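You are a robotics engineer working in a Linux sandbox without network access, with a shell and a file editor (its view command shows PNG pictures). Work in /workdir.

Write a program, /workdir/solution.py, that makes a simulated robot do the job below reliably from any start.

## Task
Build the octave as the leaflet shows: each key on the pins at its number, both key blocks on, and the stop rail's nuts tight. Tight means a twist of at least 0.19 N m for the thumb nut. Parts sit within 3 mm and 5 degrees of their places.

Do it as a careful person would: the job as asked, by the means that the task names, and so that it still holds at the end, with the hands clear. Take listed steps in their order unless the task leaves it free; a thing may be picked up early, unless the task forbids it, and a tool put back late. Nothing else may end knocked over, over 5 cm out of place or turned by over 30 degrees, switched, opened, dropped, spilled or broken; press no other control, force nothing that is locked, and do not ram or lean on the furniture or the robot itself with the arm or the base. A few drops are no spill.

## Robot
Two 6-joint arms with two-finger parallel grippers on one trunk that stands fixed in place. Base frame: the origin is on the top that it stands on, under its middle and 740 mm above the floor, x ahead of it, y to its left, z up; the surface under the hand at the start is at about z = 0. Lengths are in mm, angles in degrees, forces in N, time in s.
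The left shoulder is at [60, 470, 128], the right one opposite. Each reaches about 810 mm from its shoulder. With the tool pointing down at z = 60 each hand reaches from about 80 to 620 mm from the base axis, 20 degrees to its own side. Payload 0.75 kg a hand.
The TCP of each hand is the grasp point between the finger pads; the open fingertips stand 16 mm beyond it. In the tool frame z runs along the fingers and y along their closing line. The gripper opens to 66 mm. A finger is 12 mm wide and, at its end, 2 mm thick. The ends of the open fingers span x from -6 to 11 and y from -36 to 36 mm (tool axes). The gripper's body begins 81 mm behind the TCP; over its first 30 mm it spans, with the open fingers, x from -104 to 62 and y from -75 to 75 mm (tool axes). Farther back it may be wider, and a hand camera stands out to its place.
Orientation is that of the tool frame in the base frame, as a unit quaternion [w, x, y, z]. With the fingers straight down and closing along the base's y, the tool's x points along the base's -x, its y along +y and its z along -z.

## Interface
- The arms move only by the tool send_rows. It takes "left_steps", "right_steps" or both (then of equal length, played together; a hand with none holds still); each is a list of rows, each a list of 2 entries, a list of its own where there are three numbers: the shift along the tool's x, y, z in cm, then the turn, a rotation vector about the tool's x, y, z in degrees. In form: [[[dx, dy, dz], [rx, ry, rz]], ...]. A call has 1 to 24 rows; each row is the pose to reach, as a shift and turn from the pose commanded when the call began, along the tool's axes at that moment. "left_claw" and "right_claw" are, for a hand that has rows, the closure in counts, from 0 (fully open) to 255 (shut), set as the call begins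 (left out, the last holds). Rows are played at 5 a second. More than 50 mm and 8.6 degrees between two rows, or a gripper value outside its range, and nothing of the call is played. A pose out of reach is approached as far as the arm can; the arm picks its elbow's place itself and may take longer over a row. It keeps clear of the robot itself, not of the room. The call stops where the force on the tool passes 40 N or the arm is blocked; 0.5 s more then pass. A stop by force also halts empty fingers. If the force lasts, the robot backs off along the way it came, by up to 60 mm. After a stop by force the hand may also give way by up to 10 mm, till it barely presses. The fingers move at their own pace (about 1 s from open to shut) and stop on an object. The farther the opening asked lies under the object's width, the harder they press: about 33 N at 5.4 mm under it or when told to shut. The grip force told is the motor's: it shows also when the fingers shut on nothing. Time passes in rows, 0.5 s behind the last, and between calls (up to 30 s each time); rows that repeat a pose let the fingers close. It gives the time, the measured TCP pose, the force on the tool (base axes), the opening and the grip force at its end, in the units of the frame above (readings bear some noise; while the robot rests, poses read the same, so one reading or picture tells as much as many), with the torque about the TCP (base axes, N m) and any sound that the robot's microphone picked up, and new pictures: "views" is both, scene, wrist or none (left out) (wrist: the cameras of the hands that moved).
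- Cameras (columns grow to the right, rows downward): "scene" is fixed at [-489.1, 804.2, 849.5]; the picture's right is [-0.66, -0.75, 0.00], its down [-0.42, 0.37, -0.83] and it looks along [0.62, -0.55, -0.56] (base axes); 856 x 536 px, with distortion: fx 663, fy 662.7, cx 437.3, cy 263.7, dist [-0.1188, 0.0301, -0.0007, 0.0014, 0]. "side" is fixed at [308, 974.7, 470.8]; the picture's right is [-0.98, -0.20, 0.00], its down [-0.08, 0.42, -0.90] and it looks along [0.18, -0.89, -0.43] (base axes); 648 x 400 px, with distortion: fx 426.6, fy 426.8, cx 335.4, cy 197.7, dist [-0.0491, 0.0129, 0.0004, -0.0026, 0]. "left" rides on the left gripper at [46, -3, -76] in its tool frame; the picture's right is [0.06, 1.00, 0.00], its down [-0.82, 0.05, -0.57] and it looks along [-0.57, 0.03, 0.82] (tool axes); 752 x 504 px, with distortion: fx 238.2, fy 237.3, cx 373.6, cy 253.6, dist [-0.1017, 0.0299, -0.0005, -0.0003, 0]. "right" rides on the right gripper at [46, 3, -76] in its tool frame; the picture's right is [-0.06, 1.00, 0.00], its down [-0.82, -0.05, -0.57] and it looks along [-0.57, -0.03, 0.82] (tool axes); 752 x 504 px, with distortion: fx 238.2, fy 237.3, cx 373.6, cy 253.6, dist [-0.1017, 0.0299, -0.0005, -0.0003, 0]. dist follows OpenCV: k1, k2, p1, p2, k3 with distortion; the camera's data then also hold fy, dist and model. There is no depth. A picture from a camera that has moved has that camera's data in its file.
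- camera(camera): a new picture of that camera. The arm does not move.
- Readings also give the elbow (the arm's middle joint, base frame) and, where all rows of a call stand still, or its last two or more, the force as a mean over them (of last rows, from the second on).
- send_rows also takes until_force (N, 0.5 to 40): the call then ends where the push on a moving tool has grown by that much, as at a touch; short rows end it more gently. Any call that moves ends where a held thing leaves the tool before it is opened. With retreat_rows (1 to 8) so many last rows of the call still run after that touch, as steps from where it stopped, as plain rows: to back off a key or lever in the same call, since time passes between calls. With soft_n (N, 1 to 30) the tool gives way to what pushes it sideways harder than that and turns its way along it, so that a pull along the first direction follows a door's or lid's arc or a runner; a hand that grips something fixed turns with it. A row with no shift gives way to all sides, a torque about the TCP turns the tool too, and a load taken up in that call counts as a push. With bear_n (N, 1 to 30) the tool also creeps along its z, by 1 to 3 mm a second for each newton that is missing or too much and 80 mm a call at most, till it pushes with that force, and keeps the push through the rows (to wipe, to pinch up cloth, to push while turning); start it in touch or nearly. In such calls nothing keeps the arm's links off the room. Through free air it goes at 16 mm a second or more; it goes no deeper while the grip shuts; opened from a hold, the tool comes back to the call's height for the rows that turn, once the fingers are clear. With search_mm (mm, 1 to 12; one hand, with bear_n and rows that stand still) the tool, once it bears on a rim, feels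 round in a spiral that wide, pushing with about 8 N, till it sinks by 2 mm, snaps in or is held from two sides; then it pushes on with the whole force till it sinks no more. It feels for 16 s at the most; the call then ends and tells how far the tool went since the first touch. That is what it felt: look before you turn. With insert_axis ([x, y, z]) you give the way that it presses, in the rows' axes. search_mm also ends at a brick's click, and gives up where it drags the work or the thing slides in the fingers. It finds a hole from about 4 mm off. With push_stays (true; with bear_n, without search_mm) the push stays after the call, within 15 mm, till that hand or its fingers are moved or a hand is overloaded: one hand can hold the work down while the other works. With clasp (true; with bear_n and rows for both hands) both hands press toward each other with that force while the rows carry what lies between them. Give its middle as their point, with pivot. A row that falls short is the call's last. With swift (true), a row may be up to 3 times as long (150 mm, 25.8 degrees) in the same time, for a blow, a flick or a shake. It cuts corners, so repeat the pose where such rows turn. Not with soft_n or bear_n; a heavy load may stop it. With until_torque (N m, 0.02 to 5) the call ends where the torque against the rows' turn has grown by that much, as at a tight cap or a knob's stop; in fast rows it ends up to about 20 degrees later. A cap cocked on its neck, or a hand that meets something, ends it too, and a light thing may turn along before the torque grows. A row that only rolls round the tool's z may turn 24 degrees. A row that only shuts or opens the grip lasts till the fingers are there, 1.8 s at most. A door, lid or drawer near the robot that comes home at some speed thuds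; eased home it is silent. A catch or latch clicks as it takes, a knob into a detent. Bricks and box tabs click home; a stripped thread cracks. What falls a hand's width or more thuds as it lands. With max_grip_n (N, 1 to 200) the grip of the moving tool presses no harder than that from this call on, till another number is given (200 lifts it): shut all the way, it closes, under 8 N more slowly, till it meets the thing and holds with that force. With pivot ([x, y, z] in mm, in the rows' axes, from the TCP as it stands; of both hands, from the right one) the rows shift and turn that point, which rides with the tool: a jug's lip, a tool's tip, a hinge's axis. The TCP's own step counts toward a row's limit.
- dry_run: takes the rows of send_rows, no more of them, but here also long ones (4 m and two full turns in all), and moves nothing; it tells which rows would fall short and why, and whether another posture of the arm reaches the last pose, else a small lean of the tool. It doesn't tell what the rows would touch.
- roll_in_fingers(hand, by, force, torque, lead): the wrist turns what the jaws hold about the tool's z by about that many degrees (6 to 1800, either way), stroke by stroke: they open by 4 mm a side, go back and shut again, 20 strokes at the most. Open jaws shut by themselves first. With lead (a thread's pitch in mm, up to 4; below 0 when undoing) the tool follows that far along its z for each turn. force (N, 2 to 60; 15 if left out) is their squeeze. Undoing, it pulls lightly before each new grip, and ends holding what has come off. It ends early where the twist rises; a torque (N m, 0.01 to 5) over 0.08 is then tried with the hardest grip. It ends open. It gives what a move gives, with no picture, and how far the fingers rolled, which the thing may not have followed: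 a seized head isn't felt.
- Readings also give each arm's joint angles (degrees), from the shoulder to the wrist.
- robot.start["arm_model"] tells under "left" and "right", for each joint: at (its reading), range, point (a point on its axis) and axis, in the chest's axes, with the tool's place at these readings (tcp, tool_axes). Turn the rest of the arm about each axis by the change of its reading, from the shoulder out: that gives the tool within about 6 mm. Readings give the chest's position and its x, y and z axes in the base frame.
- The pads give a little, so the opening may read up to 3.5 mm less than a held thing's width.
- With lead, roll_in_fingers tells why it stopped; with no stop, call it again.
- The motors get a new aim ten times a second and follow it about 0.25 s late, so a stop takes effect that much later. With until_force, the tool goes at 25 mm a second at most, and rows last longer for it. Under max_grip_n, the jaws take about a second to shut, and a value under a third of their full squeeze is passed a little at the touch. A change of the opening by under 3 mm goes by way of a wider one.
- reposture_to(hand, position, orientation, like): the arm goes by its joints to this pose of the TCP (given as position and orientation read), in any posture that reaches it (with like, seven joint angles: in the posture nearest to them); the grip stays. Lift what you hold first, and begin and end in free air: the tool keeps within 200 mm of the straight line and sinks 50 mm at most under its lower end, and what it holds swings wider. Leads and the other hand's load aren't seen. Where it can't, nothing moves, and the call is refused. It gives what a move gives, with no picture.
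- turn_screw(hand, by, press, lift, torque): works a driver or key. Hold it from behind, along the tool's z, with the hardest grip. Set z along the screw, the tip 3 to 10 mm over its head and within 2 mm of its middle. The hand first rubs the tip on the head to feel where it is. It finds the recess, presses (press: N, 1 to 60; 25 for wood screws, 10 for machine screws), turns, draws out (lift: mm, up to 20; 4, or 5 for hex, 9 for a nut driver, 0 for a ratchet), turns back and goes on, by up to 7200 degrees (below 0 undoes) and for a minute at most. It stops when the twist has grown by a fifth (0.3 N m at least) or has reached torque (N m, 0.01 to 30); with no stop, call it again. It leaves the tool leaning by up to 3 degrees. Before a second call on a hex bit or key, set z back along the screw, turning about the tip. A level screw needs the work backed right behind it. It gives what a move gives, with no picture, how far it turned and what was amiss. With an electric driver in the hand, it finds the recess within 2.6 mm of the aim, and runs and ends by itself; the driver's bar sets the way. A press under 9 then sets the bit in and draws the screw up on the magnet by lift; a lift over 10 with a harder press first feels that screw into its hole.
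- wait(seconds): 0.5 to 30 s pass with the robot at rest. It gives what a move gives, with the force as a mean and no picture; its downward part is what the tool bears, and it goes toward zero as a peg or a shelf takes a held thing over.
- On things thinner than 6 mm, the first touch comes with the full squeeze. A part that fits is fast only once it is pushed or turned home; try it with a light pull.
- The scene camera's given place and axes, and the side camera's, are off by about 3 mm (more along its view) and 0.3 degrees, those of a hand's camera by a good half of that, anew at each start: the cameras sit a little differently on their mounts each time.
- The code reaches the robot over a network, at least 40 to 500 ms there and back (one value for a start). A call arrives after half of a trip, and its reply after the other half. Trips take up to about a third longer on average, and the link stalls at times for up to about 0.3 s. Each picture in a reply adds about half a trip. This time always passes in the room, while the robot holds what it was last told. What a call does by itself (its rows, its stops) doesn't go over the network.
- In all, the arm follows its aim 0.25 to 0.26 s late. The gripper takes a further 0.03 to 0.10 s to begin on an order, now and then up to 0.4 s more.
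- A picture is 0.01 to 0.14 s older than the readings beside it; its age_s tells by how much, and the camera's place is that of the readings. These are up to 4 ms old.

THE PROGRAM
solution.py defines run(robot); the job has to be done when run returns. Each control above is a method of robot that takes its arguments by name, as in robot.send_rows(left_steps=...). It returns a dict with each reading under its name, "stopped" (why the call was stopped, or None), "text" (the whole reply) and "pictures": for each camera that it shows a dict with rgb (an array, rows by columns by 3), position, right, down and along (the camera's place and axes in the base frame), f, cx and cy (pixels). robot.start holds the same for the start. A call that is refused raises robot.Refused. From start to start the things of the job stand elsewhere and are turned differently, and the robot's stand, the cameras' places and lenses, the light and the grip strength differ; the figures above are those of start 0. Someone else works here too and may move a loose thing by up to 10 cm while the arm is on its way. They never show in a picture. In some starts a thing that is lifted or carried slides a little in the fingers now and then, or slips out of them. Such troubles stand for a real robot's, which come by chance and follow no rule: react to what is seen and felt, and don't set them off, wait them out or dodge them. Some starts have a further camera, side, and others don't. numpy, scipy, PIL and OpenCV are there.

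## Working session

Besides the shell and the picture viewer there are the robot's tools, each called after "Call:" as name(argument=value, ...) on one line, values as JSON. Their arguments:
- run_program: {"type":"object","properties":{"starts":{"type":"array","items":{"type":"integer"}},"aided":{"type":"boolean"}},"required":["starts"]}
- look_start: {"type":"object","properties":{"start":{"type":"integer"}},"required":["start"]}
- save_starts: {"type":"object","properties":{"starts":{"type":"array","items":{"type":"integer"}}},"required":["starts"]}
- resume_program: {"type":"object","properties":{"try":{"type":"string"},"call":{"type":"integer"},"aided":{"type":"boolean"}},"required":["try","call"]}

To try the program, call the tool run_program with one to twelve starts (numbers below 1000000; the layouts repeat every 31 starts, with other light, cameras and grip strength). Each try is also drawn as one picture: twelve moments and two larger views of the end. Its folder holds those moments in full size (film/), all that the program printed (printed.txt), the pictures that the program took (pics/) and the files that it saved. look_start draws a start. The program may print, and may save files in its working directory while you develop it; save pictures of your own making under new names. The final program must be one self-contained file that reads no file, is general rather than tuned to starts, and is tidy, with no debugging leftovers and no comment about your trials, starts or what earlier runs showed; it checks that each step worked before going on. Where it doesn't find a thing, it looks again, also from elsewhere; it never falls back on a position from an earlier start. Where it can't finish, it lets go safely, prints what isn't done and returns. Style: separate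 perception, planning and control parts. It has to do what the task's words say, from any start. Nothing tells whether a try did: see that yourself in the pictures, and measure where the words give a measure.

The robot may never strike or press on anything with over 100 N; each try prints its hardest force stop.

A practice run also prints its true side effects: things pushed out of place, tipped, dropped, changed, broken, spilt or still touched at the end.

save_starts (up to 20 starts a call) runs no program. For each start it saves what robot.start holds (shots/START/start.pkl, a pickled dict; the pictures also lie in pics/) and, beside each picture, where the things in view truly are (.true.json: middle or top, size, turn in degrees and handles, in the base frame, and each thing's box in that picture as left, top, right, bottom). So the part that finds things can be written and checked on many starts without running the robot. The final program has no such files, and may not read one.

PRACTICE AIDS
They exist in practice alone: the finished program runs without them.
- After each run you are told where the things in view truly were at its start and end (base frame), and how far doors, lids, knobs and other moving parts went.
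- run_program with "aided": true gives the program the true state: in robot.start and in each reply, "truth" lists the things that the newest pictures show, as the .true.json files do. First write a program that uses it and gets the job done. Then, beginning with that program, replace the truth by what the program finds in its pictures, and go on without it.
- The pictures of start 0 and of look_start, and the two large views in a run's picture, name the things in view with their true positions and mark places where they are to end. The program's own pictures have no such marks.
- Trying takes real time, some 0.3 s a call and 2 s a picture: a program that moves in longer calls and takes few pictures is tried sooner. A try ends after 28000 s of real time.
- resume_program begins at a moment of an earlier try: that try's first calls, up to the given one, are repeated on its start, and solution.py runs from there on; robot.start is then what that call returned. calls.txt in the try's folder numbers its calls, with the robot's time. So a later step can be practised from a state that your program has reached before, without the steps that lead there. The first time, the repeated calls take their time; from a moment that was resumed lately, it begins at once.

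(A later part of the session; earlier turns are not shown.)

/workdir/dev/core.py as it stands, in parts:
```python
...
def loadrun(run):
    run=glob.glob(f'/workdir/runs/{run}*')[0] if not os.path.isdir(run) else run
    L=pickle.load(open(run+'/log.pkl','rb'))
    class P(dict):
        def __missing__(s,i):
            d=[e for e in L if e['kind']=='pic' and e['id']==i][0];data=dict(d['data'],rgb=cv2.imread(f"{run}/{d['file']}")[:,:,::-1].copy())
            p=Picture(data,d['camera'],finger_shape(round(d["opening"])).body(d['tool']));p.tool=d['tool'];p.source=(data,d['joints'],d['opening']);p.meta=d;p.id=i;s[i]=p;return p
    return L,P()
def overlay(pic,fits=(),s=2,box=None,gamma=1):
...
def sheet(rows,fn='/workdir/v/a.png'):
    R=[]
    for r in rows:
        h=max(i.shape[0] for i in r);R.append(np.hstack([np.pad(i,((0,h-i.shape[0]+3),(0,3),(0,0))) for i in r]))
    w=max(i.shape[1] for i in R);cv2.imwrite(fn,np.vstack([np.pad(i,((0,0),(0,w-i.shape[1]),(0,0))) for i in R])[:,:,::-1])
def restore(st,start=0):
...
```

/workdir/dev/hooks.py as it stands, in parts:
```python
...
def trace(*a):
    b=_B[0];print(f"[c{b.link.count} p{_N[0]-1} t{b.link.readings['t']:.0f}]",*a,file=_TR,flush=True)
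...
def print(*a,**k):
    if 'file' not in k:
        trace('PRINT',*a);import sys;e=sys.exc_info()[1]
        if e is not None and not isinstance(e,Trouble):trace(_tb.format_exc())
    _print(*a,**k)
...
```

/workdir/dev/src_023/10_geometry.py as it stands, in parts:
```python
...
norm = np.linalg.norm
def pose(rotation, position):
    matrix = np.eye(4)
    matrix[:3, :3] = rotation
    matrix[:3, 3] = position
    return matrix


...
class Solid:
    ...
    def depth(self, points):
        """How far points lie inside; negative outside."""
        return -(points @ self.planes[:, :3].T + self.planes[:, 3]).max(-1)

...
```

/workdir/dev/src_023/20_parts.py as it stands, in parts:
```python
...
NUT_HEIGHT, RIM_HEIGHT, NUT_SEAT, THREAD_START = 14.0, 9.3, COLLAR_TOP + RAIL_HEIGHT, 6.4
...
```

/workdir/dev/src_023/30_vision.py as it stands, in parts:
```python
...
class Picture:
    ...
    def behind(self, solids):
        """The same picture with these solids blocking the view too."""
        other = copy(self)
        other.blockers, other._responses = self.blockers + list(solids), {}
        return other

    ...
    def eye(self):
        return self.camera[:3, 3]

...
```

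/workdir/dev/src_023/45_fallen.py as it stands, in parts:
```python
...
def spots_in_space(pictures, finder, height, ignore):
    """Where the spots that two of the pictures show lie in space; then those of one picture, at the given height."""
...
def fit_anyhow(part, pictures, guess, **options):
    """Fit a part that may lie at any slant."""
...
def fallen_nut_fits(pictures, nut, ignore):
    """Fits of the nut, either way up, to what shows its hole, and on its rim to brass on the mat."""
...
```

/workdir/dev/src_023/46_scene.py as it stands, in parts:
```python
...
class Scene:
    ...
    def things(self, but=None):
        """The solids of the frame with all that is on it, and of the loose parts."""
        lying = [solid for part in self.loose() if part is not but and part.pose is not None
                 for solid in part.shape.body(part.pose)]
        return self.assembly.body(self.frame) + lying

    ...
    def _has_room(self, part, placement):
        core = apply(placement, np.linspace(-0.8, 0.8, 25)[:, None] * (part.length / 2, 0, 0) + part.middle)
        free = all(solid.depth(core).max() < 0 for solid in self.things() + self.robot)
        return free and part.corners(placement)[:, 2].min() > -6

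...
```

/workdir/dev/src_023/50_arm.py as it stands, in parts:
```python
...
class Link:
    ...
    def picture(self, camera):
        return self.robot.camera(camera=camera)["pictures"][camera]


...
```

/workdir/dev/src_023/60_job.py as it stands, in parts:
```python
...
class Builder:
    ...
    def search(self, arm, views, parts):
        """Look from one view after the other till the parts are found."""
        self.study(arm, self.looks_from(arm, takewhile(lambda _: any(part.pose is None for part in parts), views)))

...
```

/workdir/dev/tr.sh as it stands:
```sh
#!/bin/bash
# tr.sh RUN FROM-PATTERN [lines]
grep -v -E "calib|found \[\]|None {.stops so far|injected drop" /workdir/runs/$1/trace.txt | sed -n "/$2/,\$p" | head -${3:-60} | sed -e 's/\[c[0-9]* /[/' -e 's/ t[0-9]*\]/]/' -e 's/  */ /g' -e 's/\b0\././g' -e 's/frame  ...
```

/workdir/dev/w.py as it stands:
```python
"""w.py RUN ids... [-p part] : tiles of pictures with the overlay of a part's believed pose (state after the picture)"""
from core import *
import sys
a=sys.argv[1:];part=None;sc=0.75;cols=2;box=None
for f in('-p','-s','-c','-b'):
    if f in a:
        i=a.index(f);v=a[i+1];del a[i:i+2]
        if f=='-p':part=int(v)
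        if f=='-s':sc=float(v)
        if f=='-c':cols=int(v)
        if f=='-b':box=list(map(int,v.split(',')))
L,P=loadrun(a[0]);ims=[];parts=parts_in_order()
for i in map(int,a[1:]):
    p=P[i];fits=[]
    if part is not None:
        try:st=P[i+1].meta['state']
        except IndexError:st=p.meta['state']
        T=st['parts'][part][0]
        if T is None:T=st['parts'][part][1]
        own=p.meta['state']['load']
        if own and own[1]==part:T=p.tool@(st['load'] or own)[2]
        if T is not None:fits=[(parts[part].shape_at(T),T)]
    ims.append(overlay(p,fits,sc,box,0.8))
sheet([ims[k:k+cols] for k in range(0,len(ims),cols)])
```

View /workdir/v/a.png

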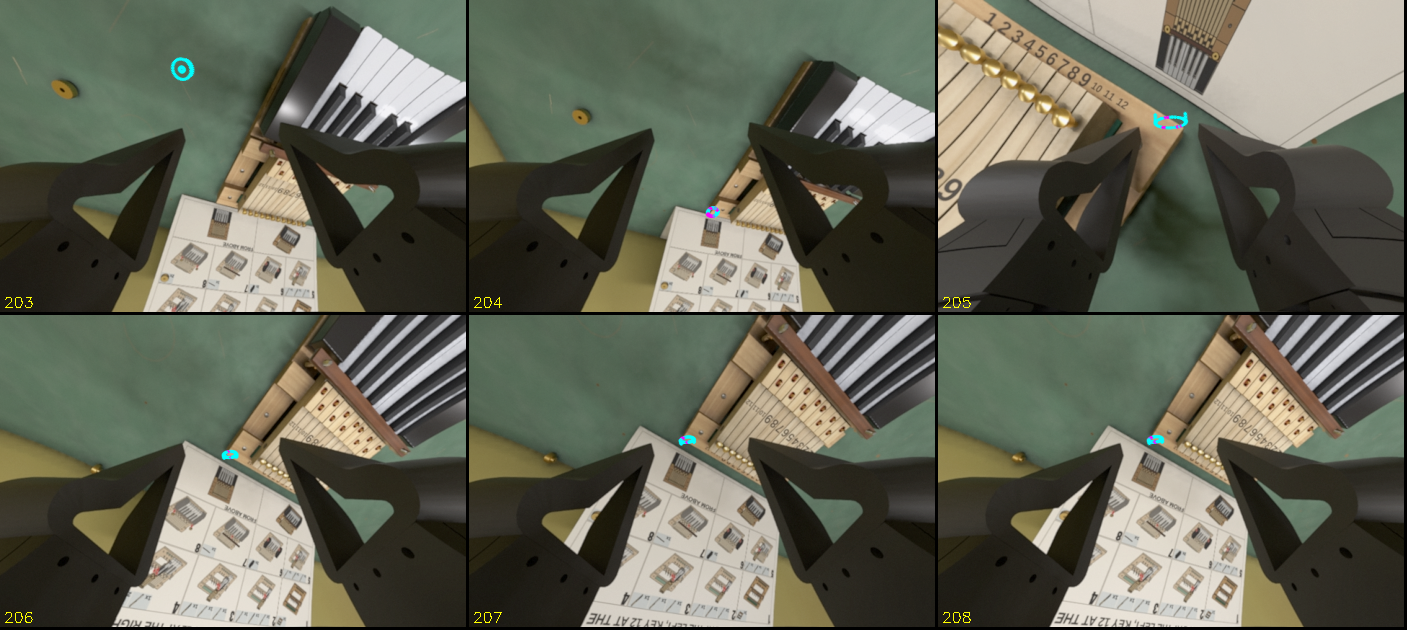

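```bash
cd /workdir/dev; python3 - <<'E'
from core import *
ims=[]
for r,ids in (('023_start128',(258,259,260,261)),('023_start131',(224,225,226,227))):
    L,P=loadrun(r)
    ims.append([overlay(P[i],[],0.5,None,0.8) for i in ids])
sheet(ims)
E
```

```text
(no output)
```

View /workdir/v/a.png

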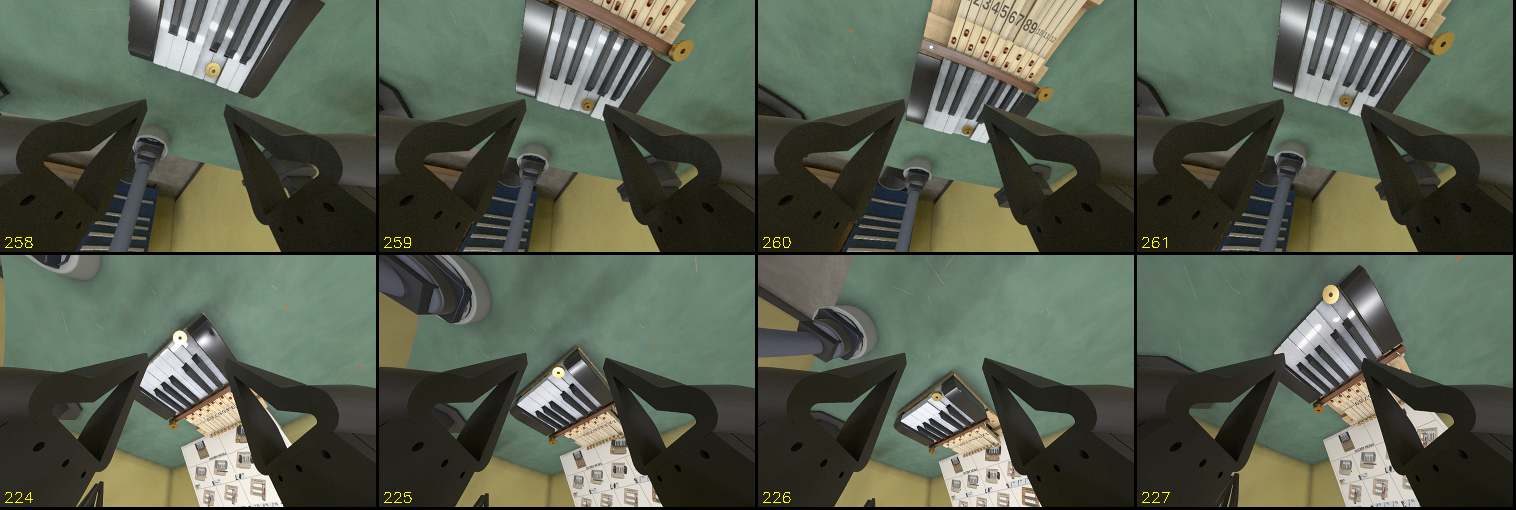

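```bash
cd /workdir/dev; sed -n 37,45p core.py; cat > n1.py <<'E'
from core import *
import sys,time
for r,ids,pi in (('023_start128',range(258,264),16),('023_start131',range(224,229),16)):
    L,P=loadrun(r);pics=[P[i] for i in ids]
    S,arms=restore(P[ids[-1]].meta['state'],int(r[-3:])%31)[:2]
    part=S.parts[pi];things=S.things()+S.robot
    pics=[p.behind(S.robot) for p in pics]
    def ignore(spot):
        far = min(norm(picture.eye[:2] - spot[:2]) for picture in pics) > 260
        return far or any(solid.depth(np.array(spot)) > -4 for solid in things)
    t=time.time();sp=spots_in_space(pics, partial(round_spots, radii=(4.5, 6, 7.5)), NUT_HEIGHT, ignore)
    print(r,len(sp),[s.round().tolist() for s in sp][:30])
    for f in fallen_nut_fits(pics,part,ignore):
        g=fit_anyhow(part,pics,f.pose,reaches=(2.5,1.5),blockers=things)
        if f.share>0.4:print(f.pose[:3,3].round(),f.pose[2,2].round(2),f.seen,round(f.share,2),g.seen,round(g.share,2),S._has_room(part,g.pose))
    print(time.time()-t)
E
python3 n1.py
```

```text
def restore(st,start=0):
    R=FakeRobot(start);l=Link(R);W=Walls();arms=[Arm(l,x,W) for x in('left','right')];S=Scene([a.kinematics.shoulder for a in arms],W)
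    S.frame=st['frame'];W.right,W.back=st['walls']
    for p,(a,b,c) in zip(S.parts,st['parts']):
        if c is not None:S.set_seat(p,c)
        p.pose,p.last_seen=a,b
    for p,x in zip(S.parts,st.get('lost',[])):p.lost_at=x
    for a,v in zip(arms,st['arms']):a.offsets,a.mount,a.given_mount=v[:3]
    return S,arms
023_start128 33 [[277.0, -49.0, 102.0], [245.0, -69.0, 62.0], [385.0, -149.0, 90.0], [389.0, -22.0, 90.0], [382.0, -138.0, 103.0], [391.0, -60.0, 84.0], [248.0, -67.0, 68.0], [394.0, -109.0, 82.0], [412.0, -100.0, 73.0], [367.0, -12.0, 91.0], [264.0, -71.0, 85.0], [369.0, -13.0, 78.0], [245.0, -94.0, 26.0], [411.0, -135.0, 37.0], [383.0, -170.0, 54.0], [403.0, -184.0, 46.0], [265.0, -64.0, 103.0], [367.0, -132.0, 103.0], [409.0, -212.0, 14.0], [435.0, -99.0, 14.0], [382.0, 15.0, 14.0], [383.0, -20.0, 14.0], [376.0, -94.0, 14.0], [394.0, -186.0, 14.0], [386.0, -224.0, 14.0], [215.0, -93.0, 14.0], [468.0, -22.0, 14.0], [469.0, -67.0, 14.0], [477.0, -20.0, 14.0], [394.0, -199.0, 14.0]]
[246. -69.  47.] 1.0 429 0.61 360 0.65 False
[246. -70.  61.] -1.0 526 0.87 216 0.96 False
[ 385. -149.   75.] 1.0 365 0.9 321 0.91 False
[ 386. -149.   89.] -1.0 444 0.54 338 0.64 False
[ 385. -149.   76.] 1.0 364 0.92 320 0.92 False
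[ 383. -141.   99.] -1.0 443 0.43 443 0.45 True
[392. -60.  81.] -1.0 294 0.51 254 0.54 True
[246. -69.  48.] 1.0 428 0.6 360 0.65 False
[246. -70.  62.] -1.0 524 0.88 216 0.96 False
[ 383. -169.   39.] 1.0 385 0.41 15 0.2 True
[ 426. -174.   19.] 0.07 327 0.42 69 0.46 False
[ 428. -176.   15.] 0.03 326 0.44 1 0.0 False
[ 430. -173.   15.] -0.05 290 0.41 28 0.1 False
13.913110733032227
023_start131 40 [[394.0, -33.0, 68.0], [228.0, 31.0, 62.0], [379.0, -148.0, 88.0], [376.0, -145.0, 91.0], [412.0, -49.0, 67.0], [449.0, -50.0, 61.0], [458.0, -54.0, 60.0], [396.0, -22.0, 67.0], [354.0, -111.0, 80.0], [243.0, 24.0, 26.0], [371.0, -139.0, 98.0], [402.0, -72.0, 76.0], [401.0, -98.0, 76.0], [365.0, 56.0, 80.0], [393.0, -90.0, 67.0], [433.0, -45.0, 78.0], [454.0, -53.0, 64.0], [364.0, -68.0, 79.0], [365.0, -44.0, 79.0], [448.0, -79.0, 64.0], [388.0, -33.0, 79.0], [448.0, -95.0, 64.0], [466.0, -32.0, 14.0], [466.0, -81.0, 14.0], [442.0, -97.0, 14.0], [445.0, -13.0, 14.0], [444.0, -48.0, 14.0], [444.0, -63.0, 14.0], [462.0, 10.0, 14.0], [461.0, -59.0, 14.0]]
[393. -33.  56.] 1.0 355 0.69 193 0.68 False
[391. -32.  71.] -1.0 422 0.65 244 0.71 False
[229.  31.  48.] 1.0 333 0.96 322 0.97 False
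[228.  31.  65.] -1.0 413 0.77 399 0.8 True
[ 376. -145.   77.] 1.0 365 0.97 365 0.97 True
[ 376. -145.   91.] -1.0 430 0.67 427 0.68 True
[ 376. -144.   77.] 1.0 365 0.98 367 0.97 True
[ 376. -145.   91.] -1.0 430 0.67 426 0.67 True
[395. -20.  55.] 1.0 302 0.6 157 0.66 False
[396. -22.  67.] -1.0 375 0.6 105 0.74 False
[ 376. -144.   78.] 1.0 368 0.97 367 0.98 True
[ 370. -138.   99.] -1.0 428 0.67 428 0.69 True
[366.  56.  68.] 1.0 293 0.46 290 0.5 True
[393. -87.  55.] 1.0 367 0.62 209 0.74 False
[390. -87.  71.] -1.0 429 0.59 245 0.7 False
[386. -32.  82.] -1.0 429 0.65 386 0.7 True
[468. -33.  12.] -1.0 310 0.54 0 0.0 True
[444. -13.   1.] 1.0 220 0.54 0 0.0 True
[442. -47.   1.] 1.0 356 0.6 0 0.0 True
[442. -46.  16.] -1.0 432 0.56 0 0.0 True
[464.  10.  -1.] 1.0 186 0.66 0 0.0 True
[466.   9.  11.] -1.0 226 0.54 0 0.0 True
[461. -61.  13.] -1.0 440 0.5 0 0.0 True
[463. -25.  -1.] 1.0 236 0.55 0 0.0 True
[460. -27.  13.] -1.0 287 0.56 0 0.0 True
[ 439. -119.   -3.] 1.0 365 0.61 0 0.0 True
[ 433. -116.   16.] -1.0 437 0.65 0 0.0 False
[439. -85.   9.] -1.0 440 0.62 0 0.0 True
[430. -33.   5.] 1.0 323 0.61 0 0.0 False
[435. -34.  14.] -1.0 394 0.55 0 0.0 False
[454.  38.  10.] -0.0 188 0.52 0 0.0 True
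[446.  38.  14.] 0.0 204 0.53 10 0.9 False
[446.  36.  14.] 0.0 202 0.59 12 1.0 False
[446.  30.  13.] 0.0 203 0.58 3 1.0 False
[445.  27.  14.] -0.0 203 0.52 4 0.75 False
[457.  28.  13.] 0.01 130 0.49 0 0.0 False
[458.  29.  13.] 0.02 130 0.49 0 0.0 False
[459.  34.  11.] -0.0 131 0.42 0 0.0 False
8.8896005153656
```

```bash
cd /workdir; sed -n 1,60p src/20_parts.py | grep -v '^$' | head -70; grep -n "^class \|^def \|    def " src/20_parts.py
```

```text
# ----------------------------------------------------------------------------
# The parts. Frame axes: x from the key fronts to the back, y to the left, z up,
# origin under the frame's middle. Each part's axes are parallel to these when it is in place.
# ----------------------------------------------------------------------------
NATURALS = (1, 3, 5, 6, 8, 10, 12)
SHARPS = (2, 4, 7, 9, 11)
KEYS = tuple(range(1, 13))
HEAD_PITCH = 23.6
KEY_BED = 31.0
BALANCE_PIN_TOP = 68.5
FRONT_PIN_TOP = 39.5
STICK_TOP = 24.2
BUTTON_TOP = 30.8
BOARD_TOP = 18.0
LEAD_X, LEAD_Z = 114.2, 12.1
BLOCK_PROFILE = [(-72.5, 0), (-72.5, 34.5), (-65, 43), (-55, 46.6), (-42, 48), (72.5, 48), (72.5, 0)]
STUD_X, STUD_Y, STUD_TOP, COLLAR_TOP = -17.8, 104.5, 81.5, 58.0
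BLOCK_X, BLOCK_HEIGHT, DOWEL_TOP = -103.5, 48.0, 32.0
RAIL_HEIGHT = 12.0
RAIL_PROFILE = [(-120, 2), (-120, RAIL_HEIGHT), (120, RAIL_HEIGHT), (120, 2), (86, 2), (86, 0), (-86, 0), (-86, 2)]
NUT_HEIGHT, RIM_HEIGHT, NUT_SEAT, THREAD_START = 14.0, 9.3, COLLAR_TOP + RAIL_HEIGHT, 6.4
TURNED, FLIPPED = turn("z", 180), shift(z=NUT_HEIGHT) @ turn("x", 180)
LIGHTER = np.array([0.65, 0.65, 0.4])
DARKER = -LIGHTER
BLUER = np.array([0.0, 0.3, 1.0])
WARMER = np.array([1.0, -0.4, -0.2])
ANY_TONE = np.zeros(3)
def stick_pitch(number):
    return HEAD_PITCH * (3 / 5 if number <= 5 else 4 / 7)
def stick_y(number):
    if number <= 5:
        return 3.5 * HEAD_PITCH - (number - 0.5) * stick_pitch(number)
    return 0.5 * HEAD_PITCH - (number - 5.5) * stick_pitch(number)
def balance_pin_x(number):
    return 1.1 if number in NATURALS else 17.1
def front_pin(number):
    if number in NATURALS:
        return -154.0, (3 - NATURALS.index(number)) * HEAD_PITCH
    return -108.0, stick_y(number)
class Shape:
    """Sample points on the edges of a part, and the solids that make up its body.
    Each sample has the edge's direction, the normals of its own face and of the side beyond it,
    and the colour step expected from the side to the face. Samples with a radius stand for the
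    outline of a rod; those marked as outline count only where the side is turned away.
    """
    FIELDS = ("point", "along", "face", "side", "tone", "radius", "outline", "weight")
32:def stick_pitch(number):
36:def stick_y(number):
42:def balance_pin_x(number):
46:def front_pin(number):
52:class Shape:
62:    def __init__(self):
67:    def add(self, points, along, face, side, tone, radius=0.0, outline=False, weight=1.0):
72:    def edge(self, start, end, face, side, tone, step=4.0, **more):
78:    def rim(self, x0, x1, y0, y1, z, tone, sides="fblr", step=4.0, **more):
86:    def skyline(self, start, end, face, side, step=3.0, tone=ANY_TONE, **more):
91:    def profile(self, line, y0, y1, up, tone, low_tone):
107:    def ring(self, x, y, z, radius, tone, count, foot=False, **more):
114:    def disc(self, x, y, z0, z1, radius, tone, count):
118:    def rod(self, x, y, z0, z1, radius, step=4.0):
122:    def box(self, low, high):
125:    def include(self, other, matrix, weight=1.0):
131:    def body(self, matrix):
135:def frame_shape():
162:def key_shape(number):
202:def toppled_key(number, up):
225:def block_shape():
246:def toppled_block(up):
253:def rail_shape():
263:def toppled_rail(up):
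270:def nut_shape():
279:def toppled_nut(up):
294:def pin_solids():
304:def finger_shape(opening):
314:        def place(points):
324:def key_seat(number):
337:def hand_pose(x, y, z, yaw=0.0, lean=0.0):
343:def grip_pose(x, z, yaw, lean, tilt=0.0, centred=False):
348:def end_grips(x, z):
354:def face_grips(quarter, middle, depth, xs, leans=(0, -20, 20)):
362:def button_grips(slants):
372:def quarter_turns(placement):
377:def stands_plainly(placement):
382:def is_plain(grip):
387:class Part:
398:    def __init__(self, name, shape, toppled, side, width, place, entry, play, slants, grips, fetch_grips, righting_grips,
417:    def seen_at(self, placement):
420:    def shape_at(self, placement):
424:    def corners(self, placement):
427:    def resting(self, roll):
432:    def settled(self, placement):
439:    def rolled(self, placement, degrees):
443:    def width_in(self, grip):
453:def key_part(number):
471:def block_part(side, sign):
473:    def grips(spots, leans=(0, -10, 10, -20, 20, -30, 30)):
485:def rail_part():
496:def nut_part(side, sign):
497:    def grips(leans):
508:def parts_in_order():
```

```bash
cd /workdir; sed -n '/^class Part/,$p' src/20_parts.py
```

```text
class Part:
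    """A loose part.

    place is its pose on the frame, and turns are the yaws that leave it looking the same.
    entry is the height over its place at which it meets its pins, and play the misalignment
    allowed there (x and y in mm, yaw in degrees). grips are tool poses on the part, each with
    a cost; fetch_grips serve only to carry it nearer, slide_grips to draw it over the table,
    and righting_grips to turn it over. slants are those, in degrees, from which it settles
    on its foot and on its flank.
    """

    def __init__(self, name, shape, toppled, side, width, place, entry, play, slants, grips, fetch_grips, righting_grips,
                 slide_grips=(), turns=(0,)):
        self.name, self.shape, self.side, self.width = name, shape, side, width
        self._shapes = [shape] + [toppled(turn("x", 90 * quarter)[2, :3].round()) for quarter in (1, 2, 3)]
        low, high = self.corners(np.eye(4)).min(0), self.corners(np.eye(4)).max(0)
        self.middle, self.length = (low + high) / 2, high[0] - low[0]
        self.turns = [turn("z", yaw) for yaw in turns]
        self.seats = [place @ turned for turned in self.turns]
        self.entry, self.play, self.slants = entry, np.array(play), slants
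        self.grips = sorted(grips, key=lambda pair: pair[0])
        self.fetch_grips = sorted([*grips, *fetch_grips], key=lambda pair: pair[0])
        self.righting_grips, self.slide_grips = righting_grips, slide_grips
        self.dead_ends = []
        self.number = None
        self.pose = None
        self.last_seen = None
        self.lost_at = None
        self.seat = None

    def seen_at(self, placement):
        self.pose = self.last_seen = self.lost_at = placement

    def shape_at(self, placement):
        """The shape with the edges that show when the part lies so."""
        return self._shapes[quarter_turns(placement)]

    def corners(self, placement):
        return apply(placement, np.concatenate([solid.corners for solid in self.shape_at(placement).solids]))

    def resting(self, roll):
        """The pose at which the part, rolled so far about its length, touches the table round the origin."""
        rolled = turn("x", roll) @ shift(z=-self.middle[2])
        return shift(z=-self.corners(rolled)[:, 2].min()) @ rolled

    def settled(self, placement):
        """Where the part comes to lie when it is let go at a slant on a level surface."""
        lying = levelled(placement) @ self.resting(90 * quarter_turns(placement))
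        before, after = self.corners(placement), self.corners(lying)
        lowest = before[:, 2].argmin()
        return shift(*(before - after)[lowest, :2], before[lowest, 2]) @ lying

    def rolled(self, placement, degrees):
        """The pose turned about the part's length."""
        return placement @ shift(*self.middle) @ turn("x", degrees) @ shift(*-self.middle)

    def width_in(self, grip):
        """How wide the part is between the fingertips of this grip."""
        if self.shape is NUT or is_plain(grip):
            return self.width
        line = np.linspace(-33, 33, 133)
        points = apply(grip, [(x, y, 14) for x in (-1, 6) for y in line]).reshape(2, -1, 3)
        inside = line[np.max([solid.depth(points).max(0) for solid in self.shape.solids], 0) > -0.3]
        return np.ptp(inside) if len(inside) else self.width


def key_part(number):
    spots = [(x, BUTTON_TOP) for x in (-3, 3, 9, 15, 21, 27)] + [(44, STICK_TOP)]
    spots += [(-45, 26.6), (-70, 26.6)] if number in NATURALS else []
    attitudes = [(abs(lean - 8) / 12, 180, lean) for lean in (-20, -10, 0, 8, 15, 21, 26, 30, 34)]
    attitudes += [(1 + abs(lean - 5) / 8, 0, lean) for lean in (-32, -26, -20, -13, -5, 5, 15)]
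    grips = [(cost + abs(x - 12) / 25, grip_pose(x, top - 8 + abs(lean) / 25, yaw, lean))
             for x, top in spots for cost, yaw, lean in attitudes]
    righting = button_grips([sign * slant for sign in (1, -1) for slant in (35, 45, 52, 58, 64, 70)])
    righting += face_grips(2, STICK_TOP / 2, 4, (11,))
    for quarter in (1, 3):
        righting += face_grips(quarter, BUTTON_TOP / 2, -2, (11,)) + face_grips(quarter, STICK_TOP / 2, -2, (44,))
    part = Part(f"key {number}", KEY_SHAPES[number], partial(toppled_key, number), "left" if number <= 6 else "right", 13,
                key_seat(number), BALANCE_PIN_TOP - KEY_BED, (0.8, 0.65, 0.18), ((0, 8, 16), (0, 20, 40)),
                grips, [(2 + cost, grip) for cost, grip in button_grips((0, 20, -20))], righting, end_grips(110, 14))
    part.number = number
    return part


def block_part(side, sign):
    """The grips for seating keep the block's square end in the camera's view."""
    def grips(spots, leans=(0, -10, 10, -20, 20, -30, 30)):
        return [(abs(x) / 15 + abs(lean) / 12, grip_pose(x, BLOCK_HEIGHT - 11, yaw, lean))
                for x, yaw in spots for lean in leans]
    righting = [grip for quarter, depth in ((1, 8), (2, 12), (3, 8))
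                for grip in face_grips(quarter, BLOCK_HEIGHT / 2, depth, (0, -25, 25), (0, -20, 20, -35, 35))]
    return Part(f"{side} key block", BLOCK, toppled_block, side, 40, shift(BLOCK_X, sign * STUD_Y, BOARD_TOP),
                DOWEL_TOP - BOARD_TOP, (0.9, 0.7, 0.4), ((0, 26, 31), (0, 30, 40)),
                grips([(-24, 0), (-12, 0), (0, 0), (12, 0), (24, 0), (18, 180), (28, 180)]),
                grips([(-28, 180), (-14, 180), (0, 180)]) + grips(product((-28, 0, 28), (0, 180)), (-40, 40)),
                righting, end_grips(64, 29))


def rail_part():
    """The grips for seating keep both of the rail's holes in the camera's view."""
    grips = [(abs(x + 55) / 20 + abs(lean + 10) / 12, grip_pose(x, 2.5 + abs(lean) / 15, 0, lean))
             for x in (-55, -68) for lean in (-34, -28, -20, -10, 0)]
    anywhere = [(1 + abs(x) / 40 + abs(lean) / 12 + abs(tilt) / 3, grip_pose(x, 3 + abs(lean) / 15 + abs(tilt) / 6, 0, lean, tilt))
                for x in (0, -50, 50) for lean in (-25, 0, 25) for tilt in (-20, -15, -9, 0, 9, 15, 20)]
    righting = [grip for quarter in (1, 2, 3) for grip in face_grips(quarter, RAIL_HEIGHT / 2, -0.5, (0, 50))]
    return Part("stop rail", RAIL, toppled_rail, "left", 14, flat(STUD_X, 0, 90, COLLAR_TOP), STUD_TOP - COLLAR_TOP,
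                (0.5, 0.5, 0.15), ((0, 38), (0, 36)), grips, anywhere, righting, end_grips(108, 5), (0, 180))


def nut_part(side, sign):
    def grips(leans):
        return [(abs(lean) / 10, grip_pose(0, 2.5 + abs(lean) / 12, 0, lean, centred=True)) for lean in leans]
    righting = [(abs(abs(lean) - 36) / 30, shift(z=NUT_HEIGHT - RIM_HEIGHT / 2) @ turn("x", -90 * quarter)
                 @ grip_pose(0, rise, yaw, lean) @ shift(z=beyond))
                for quarter, rise, beyond in ((1, 0, 4), (2, 1.5, 1.5), (3, 0, 4))
                for yaw in (90, -90) for lean in (0, -30, 30, -36, 36, -42, 42)]
    return Part(f"{side} thumb nut", NUT, toppled_nut, "right", 26, shift(STUD_X, sign * STUD_Y, NUT_SEAT),
                STUD_TOP - NUT_SEAT, (0.6, 0.6, 180), ((0, 6, 12), (0, 5, 10)),
                grips([0]), grips([10, 20, 30, -10, -20]), righting, turns=range(0, 360, 30))


def parts_in_order():
    sides = (("left", 1), ("right", -1))
    return [*map(key_part, KEYS), *(block_part(*side) for side in sides), rail_part(),
            *(nut_part(*side) for side in sides[::-1])]
```

```bash
cd /workdir; dev/tr.sh 023_start130 'p186. track' 32 170; cd dev;  python3 w.py 023_start130 176 177 178 184 185 186 -p 14 -s 0.62 -c 3
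```

```text
(no output)
```

View /workdir/v/a.png

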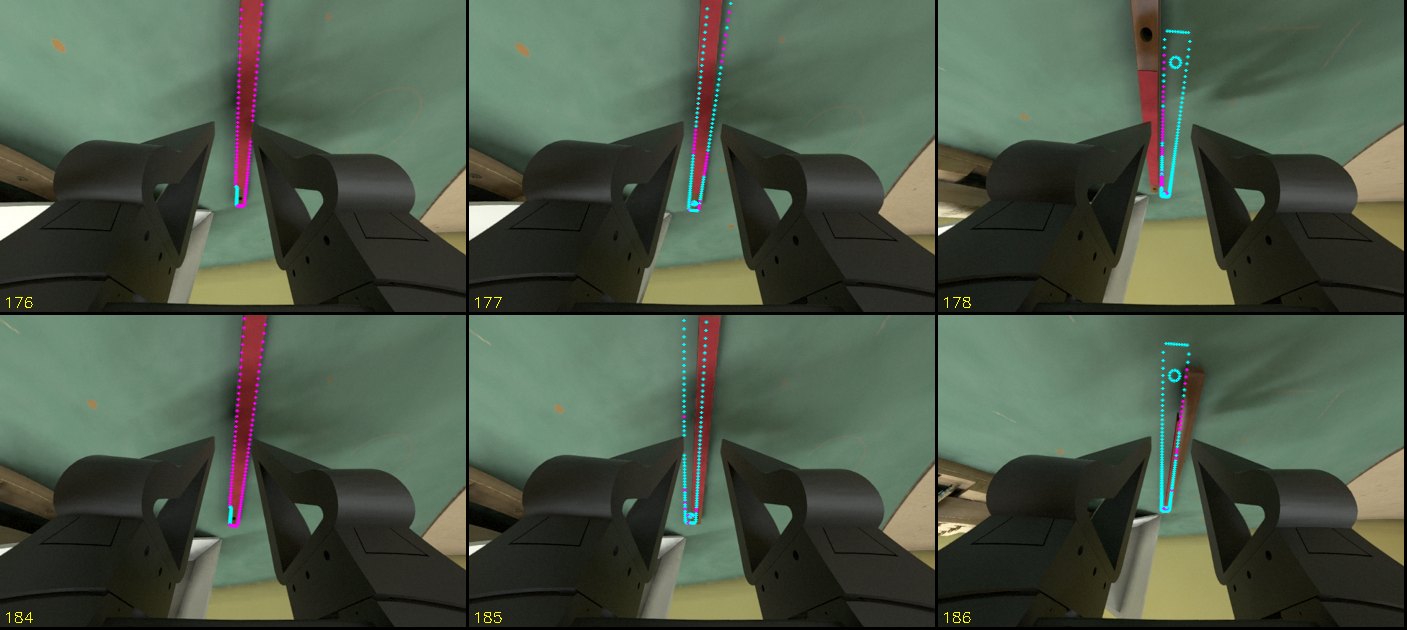

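```bash
cd /workdir; grep -A32 "p186 .*track" runs/023_start130/trace.txt | sed -e 's/\[c[0-9]* /[/' -e 's/ t[0-9]*\]/]/' | cut -c1-150 | grep -v review; grep -h -A12 "FALLEN stop rail" runs/023_start1{22,25,28}/trace.txt | grep -E "FALLEN|plan|track|PRINT" | sed -e 's/\[c[0-9]* /[/' -e 's/ t[0-9]*\]/]/' | cut -c1-140; sed -n '/^def rail_colour/,/^def find_nuts/p' src/44_others.py;  sed -n '/^def rail_shape/,/^def nut_shape/p;/^def face_grips/,/^def button/p' src/20_parts.py; sed -n '/^class Solid/,/^def gap/p' src/10_geometry.py
```

```text
[p186] track False [('162/0.68', [431.6, 326.9, 0.3, -27.8])]
[p186] PRINT stop rail: it is not where it was seen
[p186] look_over 0 stop rail [417.8, 325.3, 0.0, 154.3]
[p189] found [] -590 793
[p189] found [] -590 793
[p189] found [] -590 793
[p189] FALLEN stop rail 3 [429.3, 322.1, 5.5, 152.6, 'r90p-0'] true [('stop rail', [430.0, 329.0, 7.0], 90, -27.0), ('sharp key', [365.0, 16.0, 50.0],
[p189] plan ('left', 4.4, 'x0 z6.0 cam-0 zdir[-0. -1. -0.]', [418.3, 326.7, 4.3, 152.6, 'r38p-0'])
[p190] track True [('113/1.00', [423.2, 325.3, 10.4, 152.5, 'r90p0'])]
[p191] track True [('116/0.96', [421.0, 326.5, 12.0, 152.4, 'r90p0'])]
[p191] grasped 11.3 12.0
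[p191] put_down [418.3, 326.7, 4.3, 152.6, 'r38p-0'] 11.3
[p191] PRINT GAVE UP stop rail could not be put on
[p191] ===== right thumb nut [522.0, -474.0, 1.3, -0.0]
[p191] plan ('right', 0.0, 'x-2 z2.5 cam180 zdir[ 0.  0. -1.]', None)
[p192] track True [('70/0.96', [521.9, -475.4, 1.7, -0.0]), ('85/0.59', [521.5, -475.4, 16.8, -0.0, 'r180p-0'])]
[p192] grasped 23.7 26
[p193]   load True 85/0.59 slid [ 0.92 -0.09 -0.27  0.    0.05 -0.  ] 23.7
[p193] REPLY send_rows None {'heard': 'thud'}
[p193] INJECT right thumb nut [312.0, -288.5, 101.1, 2.0] 0.0
[p193] PRINT right thumb nut: the right hand was stopped: injected drop
[p193] look_over 0 right thumb nut [316.0, -272.1, 99.4, 12.7]
[p198] found [('right thumb nut', [312.2, -287.9, 1.4, -0.0])] -590 793
[p198] plan ('right', 0.0, 'x-2 z2.5 cam180 zdir[ 0.  0. -1.]', None)
[p199] track True [('70/0.97', [312.7, -288.1, 1.8, -0.0]), ('86/0.60', [313.4, -288.1, 19.0, -0.0, 'r180p-0'])]
[p199] grasped 23.7 26
[p200]   load True 86/0.60 slid [ 0.93  0.1  -0.69 -0.    0.07  0.  ] 23.7
[p200] REPLY send_rows None {'heard': 'thud'}
[p200] INJECT right thumb nut [331.2, -216.8, 99.4, 50.6] 0.0
[p200] PRINT right thumb nut: the right hand was stopped: injected drop
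[p200] look_over 0 right thumb nut [335.7, -197.3, 98.8, 63.6]
[p179] FALLEN stop rail 3 [623.4, 382.9, 5.2, 159.1, 'r-90p1'] true [('stop rail', [617.0, 382.0, 7.0], 90, 160.0), ('sharp key', [385.0, 9.
[p179] plan ('left', 4.2, 'x0 z6.0 cam-180 zdir[ 0. -1. -0.]', [508.7, 386.5, 4.3, 159.1, 'r38p-0'])
[p180] track True [('110/0.91', [619.5, 383.8, 7.2, -20.9, 'r90p-1'])]
[p181] track True [('110/0.95', [616.8, 384.6, 8.4, -21.0, 'r90p-1'])]
[p181] plan ('left', 3.0, 'x-68 z4.4 cam180 zdir[ 0.47  0.   -0.88]', None)
[p182] track True [('162/0.95', [502.0, 387.9, 0.6, -22.3])]
[p183] track True [('162/0.97', [500.9, 388.4, 1.5, -22.2])]
def rail_colour(red, blue, dark):
    return np.clip(red / 0.7, 0, 1) * np.clip(1.0 + 0.5 * dark, 0.5, 1)


def brass_colour(red, blue, dark):
    return np.clip(red / 0.3, 0, 1)


def bar_places(picture, z, length, width, colour, ignore, count):
    """Rough poses of level rectangles of that size and colour, the clearest first."""
    step = 2.0
    colours, valid, points = near_view(picture, z, step, 1.4 * picture.eye[2])
    if valid.sum() < 500:
        return []
    layers = np.dstack([colour(*against_mat(colours, valid)) * valid, valid]).astype(np.float32)
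    size, long, wide = layers.shape[0], round(length / step), round(width / step)
    peaks = []
    for yaw in np.arange(0, 180, 600 / length) if length > width else [0]:
        spin = cv2.getRotationMatrix2D((size / 2, size / 2), -yaw, 1)
        turned = cv2.warpAffine(layers, spin, (size, size))

        def mean(rows, columns, offset=(0, 0), unseen=0.3):
            total = np.roll(cv2.blur(turned, (columns, rows)), offset, (0, 1))
            return (total[..., 0] + 0.2 * unseen) / (total[..., 1] + 0.2)
        sides = [mean(long, 4, (0, k * (wide // 2 + 4))) for k in (1, -1)]
        ends = [mean(4, wide, (k * (long // 2 + 4), 0)) for k in (1, -1)]
        merit = mean(long - 2, wide - 2, unseen=0.0) - 0.3 * sum(sides) - 0.15 * sum(ends)
        tops = np.argwhere((merit > 0.15) & (merit >= cv2.dilate(merit, np.ones((9, 9)))))
        for (row, column), (c, r) in zip(tops, np.c_[tops[:, ::-1], np.ones(len(tops))] @ cv2.invertAffineTransform(spin).T):
            peaks.append((merit[row, column], *(points[0, 0, :2] + step * np.array([r, c])), yaw))
    chosen = []
    for _, x, y, yaw in sorted(peaks, reverse=True):
        if len(chosen) < count and all(norm(p[:2, 3] - (x, y)) > 25 for p in chosen) and not ignore((x, y, z - 3)):
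            chosen.append(flat(x, y, yaw))
    return chosen


def either_way(shape, pictures, guesses, blockers=()):
    """The fits of the shape as guessed and turned end for end, the better one first."""
    fits = [[], []]
    for guess in guesses:
        for found, way in zip(fits, (np.eye(4), TURNED)):
            found += [fit_shape(shape, pictures, guess @ way @ shift(x), STANDING, (8, 5, 3, 2, 1.5), blockers) for x in (-7, 0, 7)]
        best = sorted((max(found, key=long_share) for found in fits), key=long_share, reverse=True)
        if long_share(best[0]) > 0.8:
            break
    return best


def long_share(fit):
    """The share of samples on edges, with those at a long part's ends counting more."""
    return (fit.share + end_share(fit)) / 2


def end_share(fit):
    """The share of the samples near a long part's ends that lie on edges."""
    hits = np.concatenate([m.hits(fit.pose)[np.abs(m.points[:, 0]) > 55] for m in fit.matches])
    return hits.sum() / (len(hits) + 3)


def block_silhouette(picture, guess):
    """The pose near the guess at which a block covers the dark patch there best, and how well (up to 1)."""
    clear = clear_view(picture)
    dark = block_colour(*against_mat(cv2.blur(picture.rgb, (3, 3)), clear))
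    inside = np.array([(x, y, z) for x in range(-66, 67, 12) for y in (-15, 0, 15) for z in (4, 36 + min(8, x + 66))])
    ring = [(x, y) for x in range(-72, 73, 12) for y in (-26, 26)] + [(x, y) for x in (-80, 80) for y in range(-18, 19, 4)]
    outside = np.array([(x, y, z) for x, y in ring for z in (0, BLOCK_HEIGHT)], float)
    eye, solid = apply(inv(guess), picture.eye), BLOCK.solids[0]
    outside = outside[~solid.hides(2 * outside - eye, eye, 3.0)]
    poses = np.array([guess @ flat(x, y, yaw) for x in range(-40, 41, 4) for y in range(-27, 28, 3) for yaw in range(-12, 13, 4)])

    def darkness(points, unseen):
        pixels = picture.pixels(points @ poses[:, :3, :3].transpose(0, 2, 1) + poses[:, None, :3, 3])
        column, row = np.moveaxis(np.clip(np.round(pixels), 0, np.array(clear.shape[::-1]) - 1).astype(int), -1, 0)
        return np.where(picture.inside(pixels) & clear[row, column], dark[row, column], unseen).mean(1)
    merit = darkness(inside, 0.6) - 0.6 * darkness(outside, 0.4)
    return poses[merit.argmax()], merit.max()


def find_blocks(picture, ignore):
    """Fits to what may be key blocks."""
    fits = []
    for place in bar_places(picture, BLOCK_HEIGHT, 140, 40, block_colour, ignore, 3):
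        place, merit = block_silhouette(picture, place)
        if merit > 0.55 and all(norm(place[:2, 3] - fit.pose[:2, 3]) > 30 for fit in fits):
            fit = either_way(BLOCK, [picture], [place @ shift(y=y) for y in (0, -7, 7)])[0]
            fits += [fit] if fit.seen >= 70 and (merit > 0.78 or long_share(fit) > 0.71) else []
    return fits


def roll_by_felt(pictures, rail):
    """By how many degrees a rail that lies there is rolled from upright, told by where its red felt shows."""
    def contrast(picture, y):
        lines = [apply(rail, np.linspace((x0, y, RAIL_HEIGHT), (x1, y, RAIL_HEIGHT), 12))
                 for x0, x1 in ((-115, -92), (-78, 78), (92, 115))]
        before, middle, after = (redness(picture.colours(line))[picture.shows(line)] for line in lines)
        return np.median(middle) - np.median(np.r_[before, after]) if min(len(middle), len(before) + len(after)) > 5 else 0.0
    left, top, right = (np.mean(sorted(contrast(picture, y) for picture in pictures)[-2:]) for y in (6, 0, -6))
    return 180 if top > 0.3 else 0 if max(left, right) < 0.35 else 90 if left > right else 270


def find_rails(picture, ignore):
    fits = [either_way(RAIL, [picture], [place])[0]
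            for place in bar_places(picture, RAIL_HEIGHT, 240, 14, rail_colour, ignore, 2)]
    return [fit for fit in fits if fit.good(110, 0.85) and not roll_by_felt([picture], fit.pose)]


def find_nuts(picture, ignore):
def rail_shape():
    shape = Shape()
    shape.box((-120, -7, 0), (120, 7, RAIL_HEIGHT))
    shape.rim(-120, 120, -6.9, 6.9, RAIL_HEIGHT, ANY_TONE, "lr")
    shape.rim(-120, 120, -6.9, 6.9, RAIL_HEIGHT, ANY_TONE, "fb", 1.5)
    for sign in (1, -1):
        shape.ring(sign * STUD_Y, 0, RAIL_HEIGHT, 3.05, DARKER, 12, weight=1.5)
    return shape


def toppled_rail(up):
    shape = Shape()
    shape.solids = RAIL.solids
    shape.profile(RAIL_PROFILE + RAIL_PROFILE[:2], -6.9, 6.9, up, ANY_TONE, ANY_TONE)
    return shape


def nut_shape():
def face_grips(quarter, middle, depth, xs, leans=(0, -20, 20)):
    """Grips from above on a long part that lies so many quarter turns from upright,
    with the fingertips so far over the middle of its cross-section."""
    return [(abs(x - xs[0]) / 25 + abs(lean) / 12,
             shift(z=middle) @ turn("x", -90 * quarter) @ grip_pose(x, depth + abs(lean) / 20, yaw, lean))
            for x in xs for lean in leans for yaw in (0, 180)]


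def button_grips(slants):
class Solid:
    """A convex body, kept as its corners and its bounding planes."""

    def __init__(self, corners, planes=None):
        self.corners = np.asarray(corners, float)
        if planes is None:
            planes = np.unique(ConvexHull(self.corners).equations.round(6), axis=0)
        self.planes = planes
        self.low, self.high = self.corners.min(0), self.corners.max(0)

    def placed(self, matrix):
        return Solid(apply(matrix, self.corners), self.planes @ inv(matrix))

    def depth(self, points):
        """How far points lie inside; negative outside."""
        return -(points @ self.planes[:, :3].T + self.planes[:, 3]).max(-1)

    def gap_to(self, other):
        """How far the other body at least stays outside one of this body's planes."""
        return (other.corners @ self.planes[:, :3].T + self.planes[:, 3]).min(0).max()

    def hides(self, points, eye, grow):
        """Whether the body, grown by so many mm, lies between the points and the eye."""
        rate = (eye - points) @ self.planes[:, :3].T
        room = grow - points @ self.planes[:, :3].T - self.planes[:, 3]
        along = room / np.where(np.abs(rate) < 1e-9, 1e-9, rate)
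        enter = np.where(rate < -1e-9, along, 0.0).max(1)
        leave = np.where(rate >= -1e-9, along, 1.0).min(1)
        return leave > np.maximum(enter, 0.004)


def placed(solids, matrix):
    return [solid.placed(matrix) for solid in solids]


def gap(bodies, obstacles, enough):
```

```bash
cd /workdir; python3 - <<'E'
import re,glob,numpy as np
for f in sorted(glob.glob('runs/023_start*/trace.txt')):
    out=[];cur=None
    for l in open(f):
        m=re.search(r'INJECT (\w+) thumb nut \[([-\d.]+), ([-\d.]+)',l)
        if m:cur=np.array([float(m[2]),float(m[3])]);n=0
        if cur is not None:
            n+= 'look_over' in l
            m=re.search(r"(?:FALLEN \w+ thumb nut \d+ |found \[\('\w+ thumb nut', )\[([-\d.]+), ([-\d.]+), ([-\d.]+), [-\d.]+(?:, '(.*?)')?\]",l)
            if m:
                p=np.array([float(m[1]),float(m[2])]);out.append(f"{np.linalg.norm(p-cur):.0f}/z{float(m[3]):.0f}{m[4] or ''}/{n}");cur=None
    print(f[-13:-10],out)
E
grep -h -B7 -A3 -E "cannot reach|out of reach, appr|not go onto|rail: the frame" runs/023_start1{22,23,28,33}/trace.txt | sed -e 's/\[c[0-9]* /[/' -e 's/ t[0-9]*\]/]/' -e 's/  */ /g' -e 's/\b0\././g'| cut -c1-150
```

```text
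122 ['0/z1/1', '1/z1/1', '2/z2/1', '7/z2/1']
123 ['0/z3/1', '208/z16r89p0/3', '1/z1/1']
124 ['1/z2/1', '41/z94r-179p-2/1', '1/z67/1']
125 ['1/z2/1', '1/z1/1', '66/z4/1']
126 ['1/z2/1', '70/z2/1', '19/z3/1', '4/z72r-178p-0/1']
127 ['2/z2/1', '37/z0/1', '1/z0/1', '1/z1/1']
128 ['35/z0/1', '64/z2/1', '119/z95r-180p-1/4', '3/z75r1p-3/1']
129 ['0/z2/1', '1/z2/1', '1/z1/1', '1/z2/1']
130 ['1/z1/1', '2/z0/1', '5/z62r-1p-3/1', '2/z79r3p0/2']
131 ['0/z1/1', '122/z13r91p0/1', '65/z-1/1', '226/z77/1']
132 ['2/z1/1', '1/z2/1', '2/z3/1', '1/z2/1']
133 ['10/z-1/1', '46/z-0/2', '4/z2/1', '17/z65r180p-2/1']
[p191] rel [-.27 -1.17 26.96 -.07 .06 -. ] frame True 990/.64 moved [-.18 -.12 -.01] F [-2.0, 2.5, -2.9]
[p192] load True 150/.86 slid [ .08 -.03 -.02 -.01 -.05 -.02] 12.9
[p192] rel [ .07 .52 27.77 .09 -.15 -.12] frame True 971/.65 moved [.37 .35 .07] F [-2.0, 2.8, -1.2]
[p193] load True 149/.84 slid [-.19 -.24 -1.36 -.03 1.33 -.17] 12.9
[p193] rel [-.8 -.02 14.52 .21 1.2 -.12] frame True 812/.63 moved [-.11 -.17 -.03] F [.5, -1.9, -1.4]
[p193] lowered 15.5 True wobbled
[p194] load True 154/.74 slid [-3.34 -.3 1.94 .28 1.97 .28] 12.9
[p194] PRINT stop rail: the frame is not in sight
[p195] load True 154/.74 slid [ 4.64 .61 -3.11 -.52 -1.81 -.27] 12.9
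[p195] put_down [500.9, 388.4, 1.5, -22.2] 12.9
[p195] plan ('left', 2.9, 'x-68 z4.4 cam180 zdir[ .47 . -.88]', None)
--
[p62] ===== key 5 [294.4, 376.2, .5, -.1]
[p62] plan ('left', 4.3, 'x44 z17.4 cam-0 zdir[ .5 -. -.87]', None)
[p63] track True [('189/.99', [293.9, 378.4, .6, .1])]
[p63] grasped 12.3 13
[p64] load True 189/.99 slid [ 2.36 .2 -4.73 .96 -6.01 .29] 12.3
[p65] load True 166/.87 slid [ 4.01 -.27 -7.33 -.35 -9.27 .13] 12.3
[p65] rel [ .29 8.25 47.21 -.15 -9.25 .14] frame True 553/.77 moved [ .74 .14 -.07] F [-3.1, 6.1, -4.7]
[p65] PRINT key 5: the left hand cannot reach [423. -32. 104.]
[p66] load True 139/.82 slid [-3.05 -1.24 10.04 .31 12.33 1.93] 12.3
[p66] put_down [293.9, 378.4, .6, .1] 12.3
[p66] plan ('left', 9.1, 'x-3 z23.6 cam180 zdir[ .34 . -.94]', None)
[p67] track True [('163/.99', [296.1, 377.2, .6, -1.0])]
[p67] grasped 12.6 13
[p68] load True 163/.99 slid [ 3.32 .06 1.56 .26 -8.06 .45] 12.6
[p69] load True 153/.62 slid [ 5.78 . 1.65 -.08 -13.42 .22] 12.6
[p69] rel [ -3.12 17.98 57.68 -.18 -13.24 -.12] frame True 515/.82 moved [ .27 -.57 .16] F [3.1, -6.2, .2]
[p69] PRINT key 5: the left hand cannot reach [386. -35. 111.]
[p70] load True 152/.89 slid [-6.19 -.21 4.27 -.51 10.31 2.73] 12.9
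[p70] put_down [296.1, 377.2, .6, -1.0] 12.9
[p70] plan ('left', 1.5, 'x9 z22.8 cam-0 zdir[-. . -1.]', [270.0, 210.0, .0, 2.4])
--
[p214] load True 149/.82 slid [ .22 .11 .27 .23 -.29 .06] 13.0
[p214] rel [ .5 1.5 28.01 .1 -.23 .18] frame True 1136/.74 moved [-.11 .04 .03] F [-1.4, 2.3, -2.6]
[p215] load True 149/.82 slid [-.17 -. .01 .12 .11 .04] 13.0
[p215] rel [ .16 -.04 27.91 .01 .03 -.08] frame True 1131/.74 moved [-.82 .31 -.15] F [.3, .3, -1.0]
[p216] load True 149/.82 slid [-.6 .3 -.71 .14 .87 .29] 13.0
[p216] rel [ 1.46 -.11 22.58 .31 .17 .23] frame True 1038/.78 moved [ 1.16 -.63 .18] F [-3.1, 3.1, .0]
[p216] lowered 15.5 False wobbled
[p216] PRINT stop rail: it does not go onto its pins
[p217] load True 149/.82 slid [ .38 -.02 .13 -.12 -.3 -.05] 13.0
[p217] put_down [533.6, 341.0, .9, -106.7] 13.0
[p217] plan ('left', 2.8, 'x-68 z4.4 cam180 zdir[ .47 . -.88]', None)
--
[p141] lowered 5.0 True wobbled
[p142] SEAT left key block 1 190/.92 [ .92 -.86 6.61 -.04 1.28 -.06] frame True 1264/.94 moved [.07 .38 .05]
[p143] SEAT left key block 2 350/.89 [-.92 .05 1.9 .91 3.41 .71] frame True 2010/.90 moved [ .2 -.05 -.09]
[p144] SEAT left key block 3 593/.87 [ .18 .76 -.04 1.36 .09 -.06] frame True 2188/.74 moved [-.95 .25 -.12]
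[p144] ===== right key block [264.7, -550.4, -.8, -8.8]
[p144] plan ('right', 106.0, 'x-28 z37.0 cam-0 zdir[ .34 -. -.94]', [270.0, -300.0, .0, -179.8])
[p145] track True [('163/.92', [265.8, -550.4, .3, -8.7])]
[p145] REPLY send_rows None {'right hand out of reach, approached as far as the arm can': "row 3 (row 3: the arm would meet the robot's body; short by
[p145] PRINT right key block: right hand out of reach, approached as far as the arm can
[p145] look_over 0 right key block [265.8, -550.4, .3, -8.7]
[p148] review []
[p148] found [] -590 796
```

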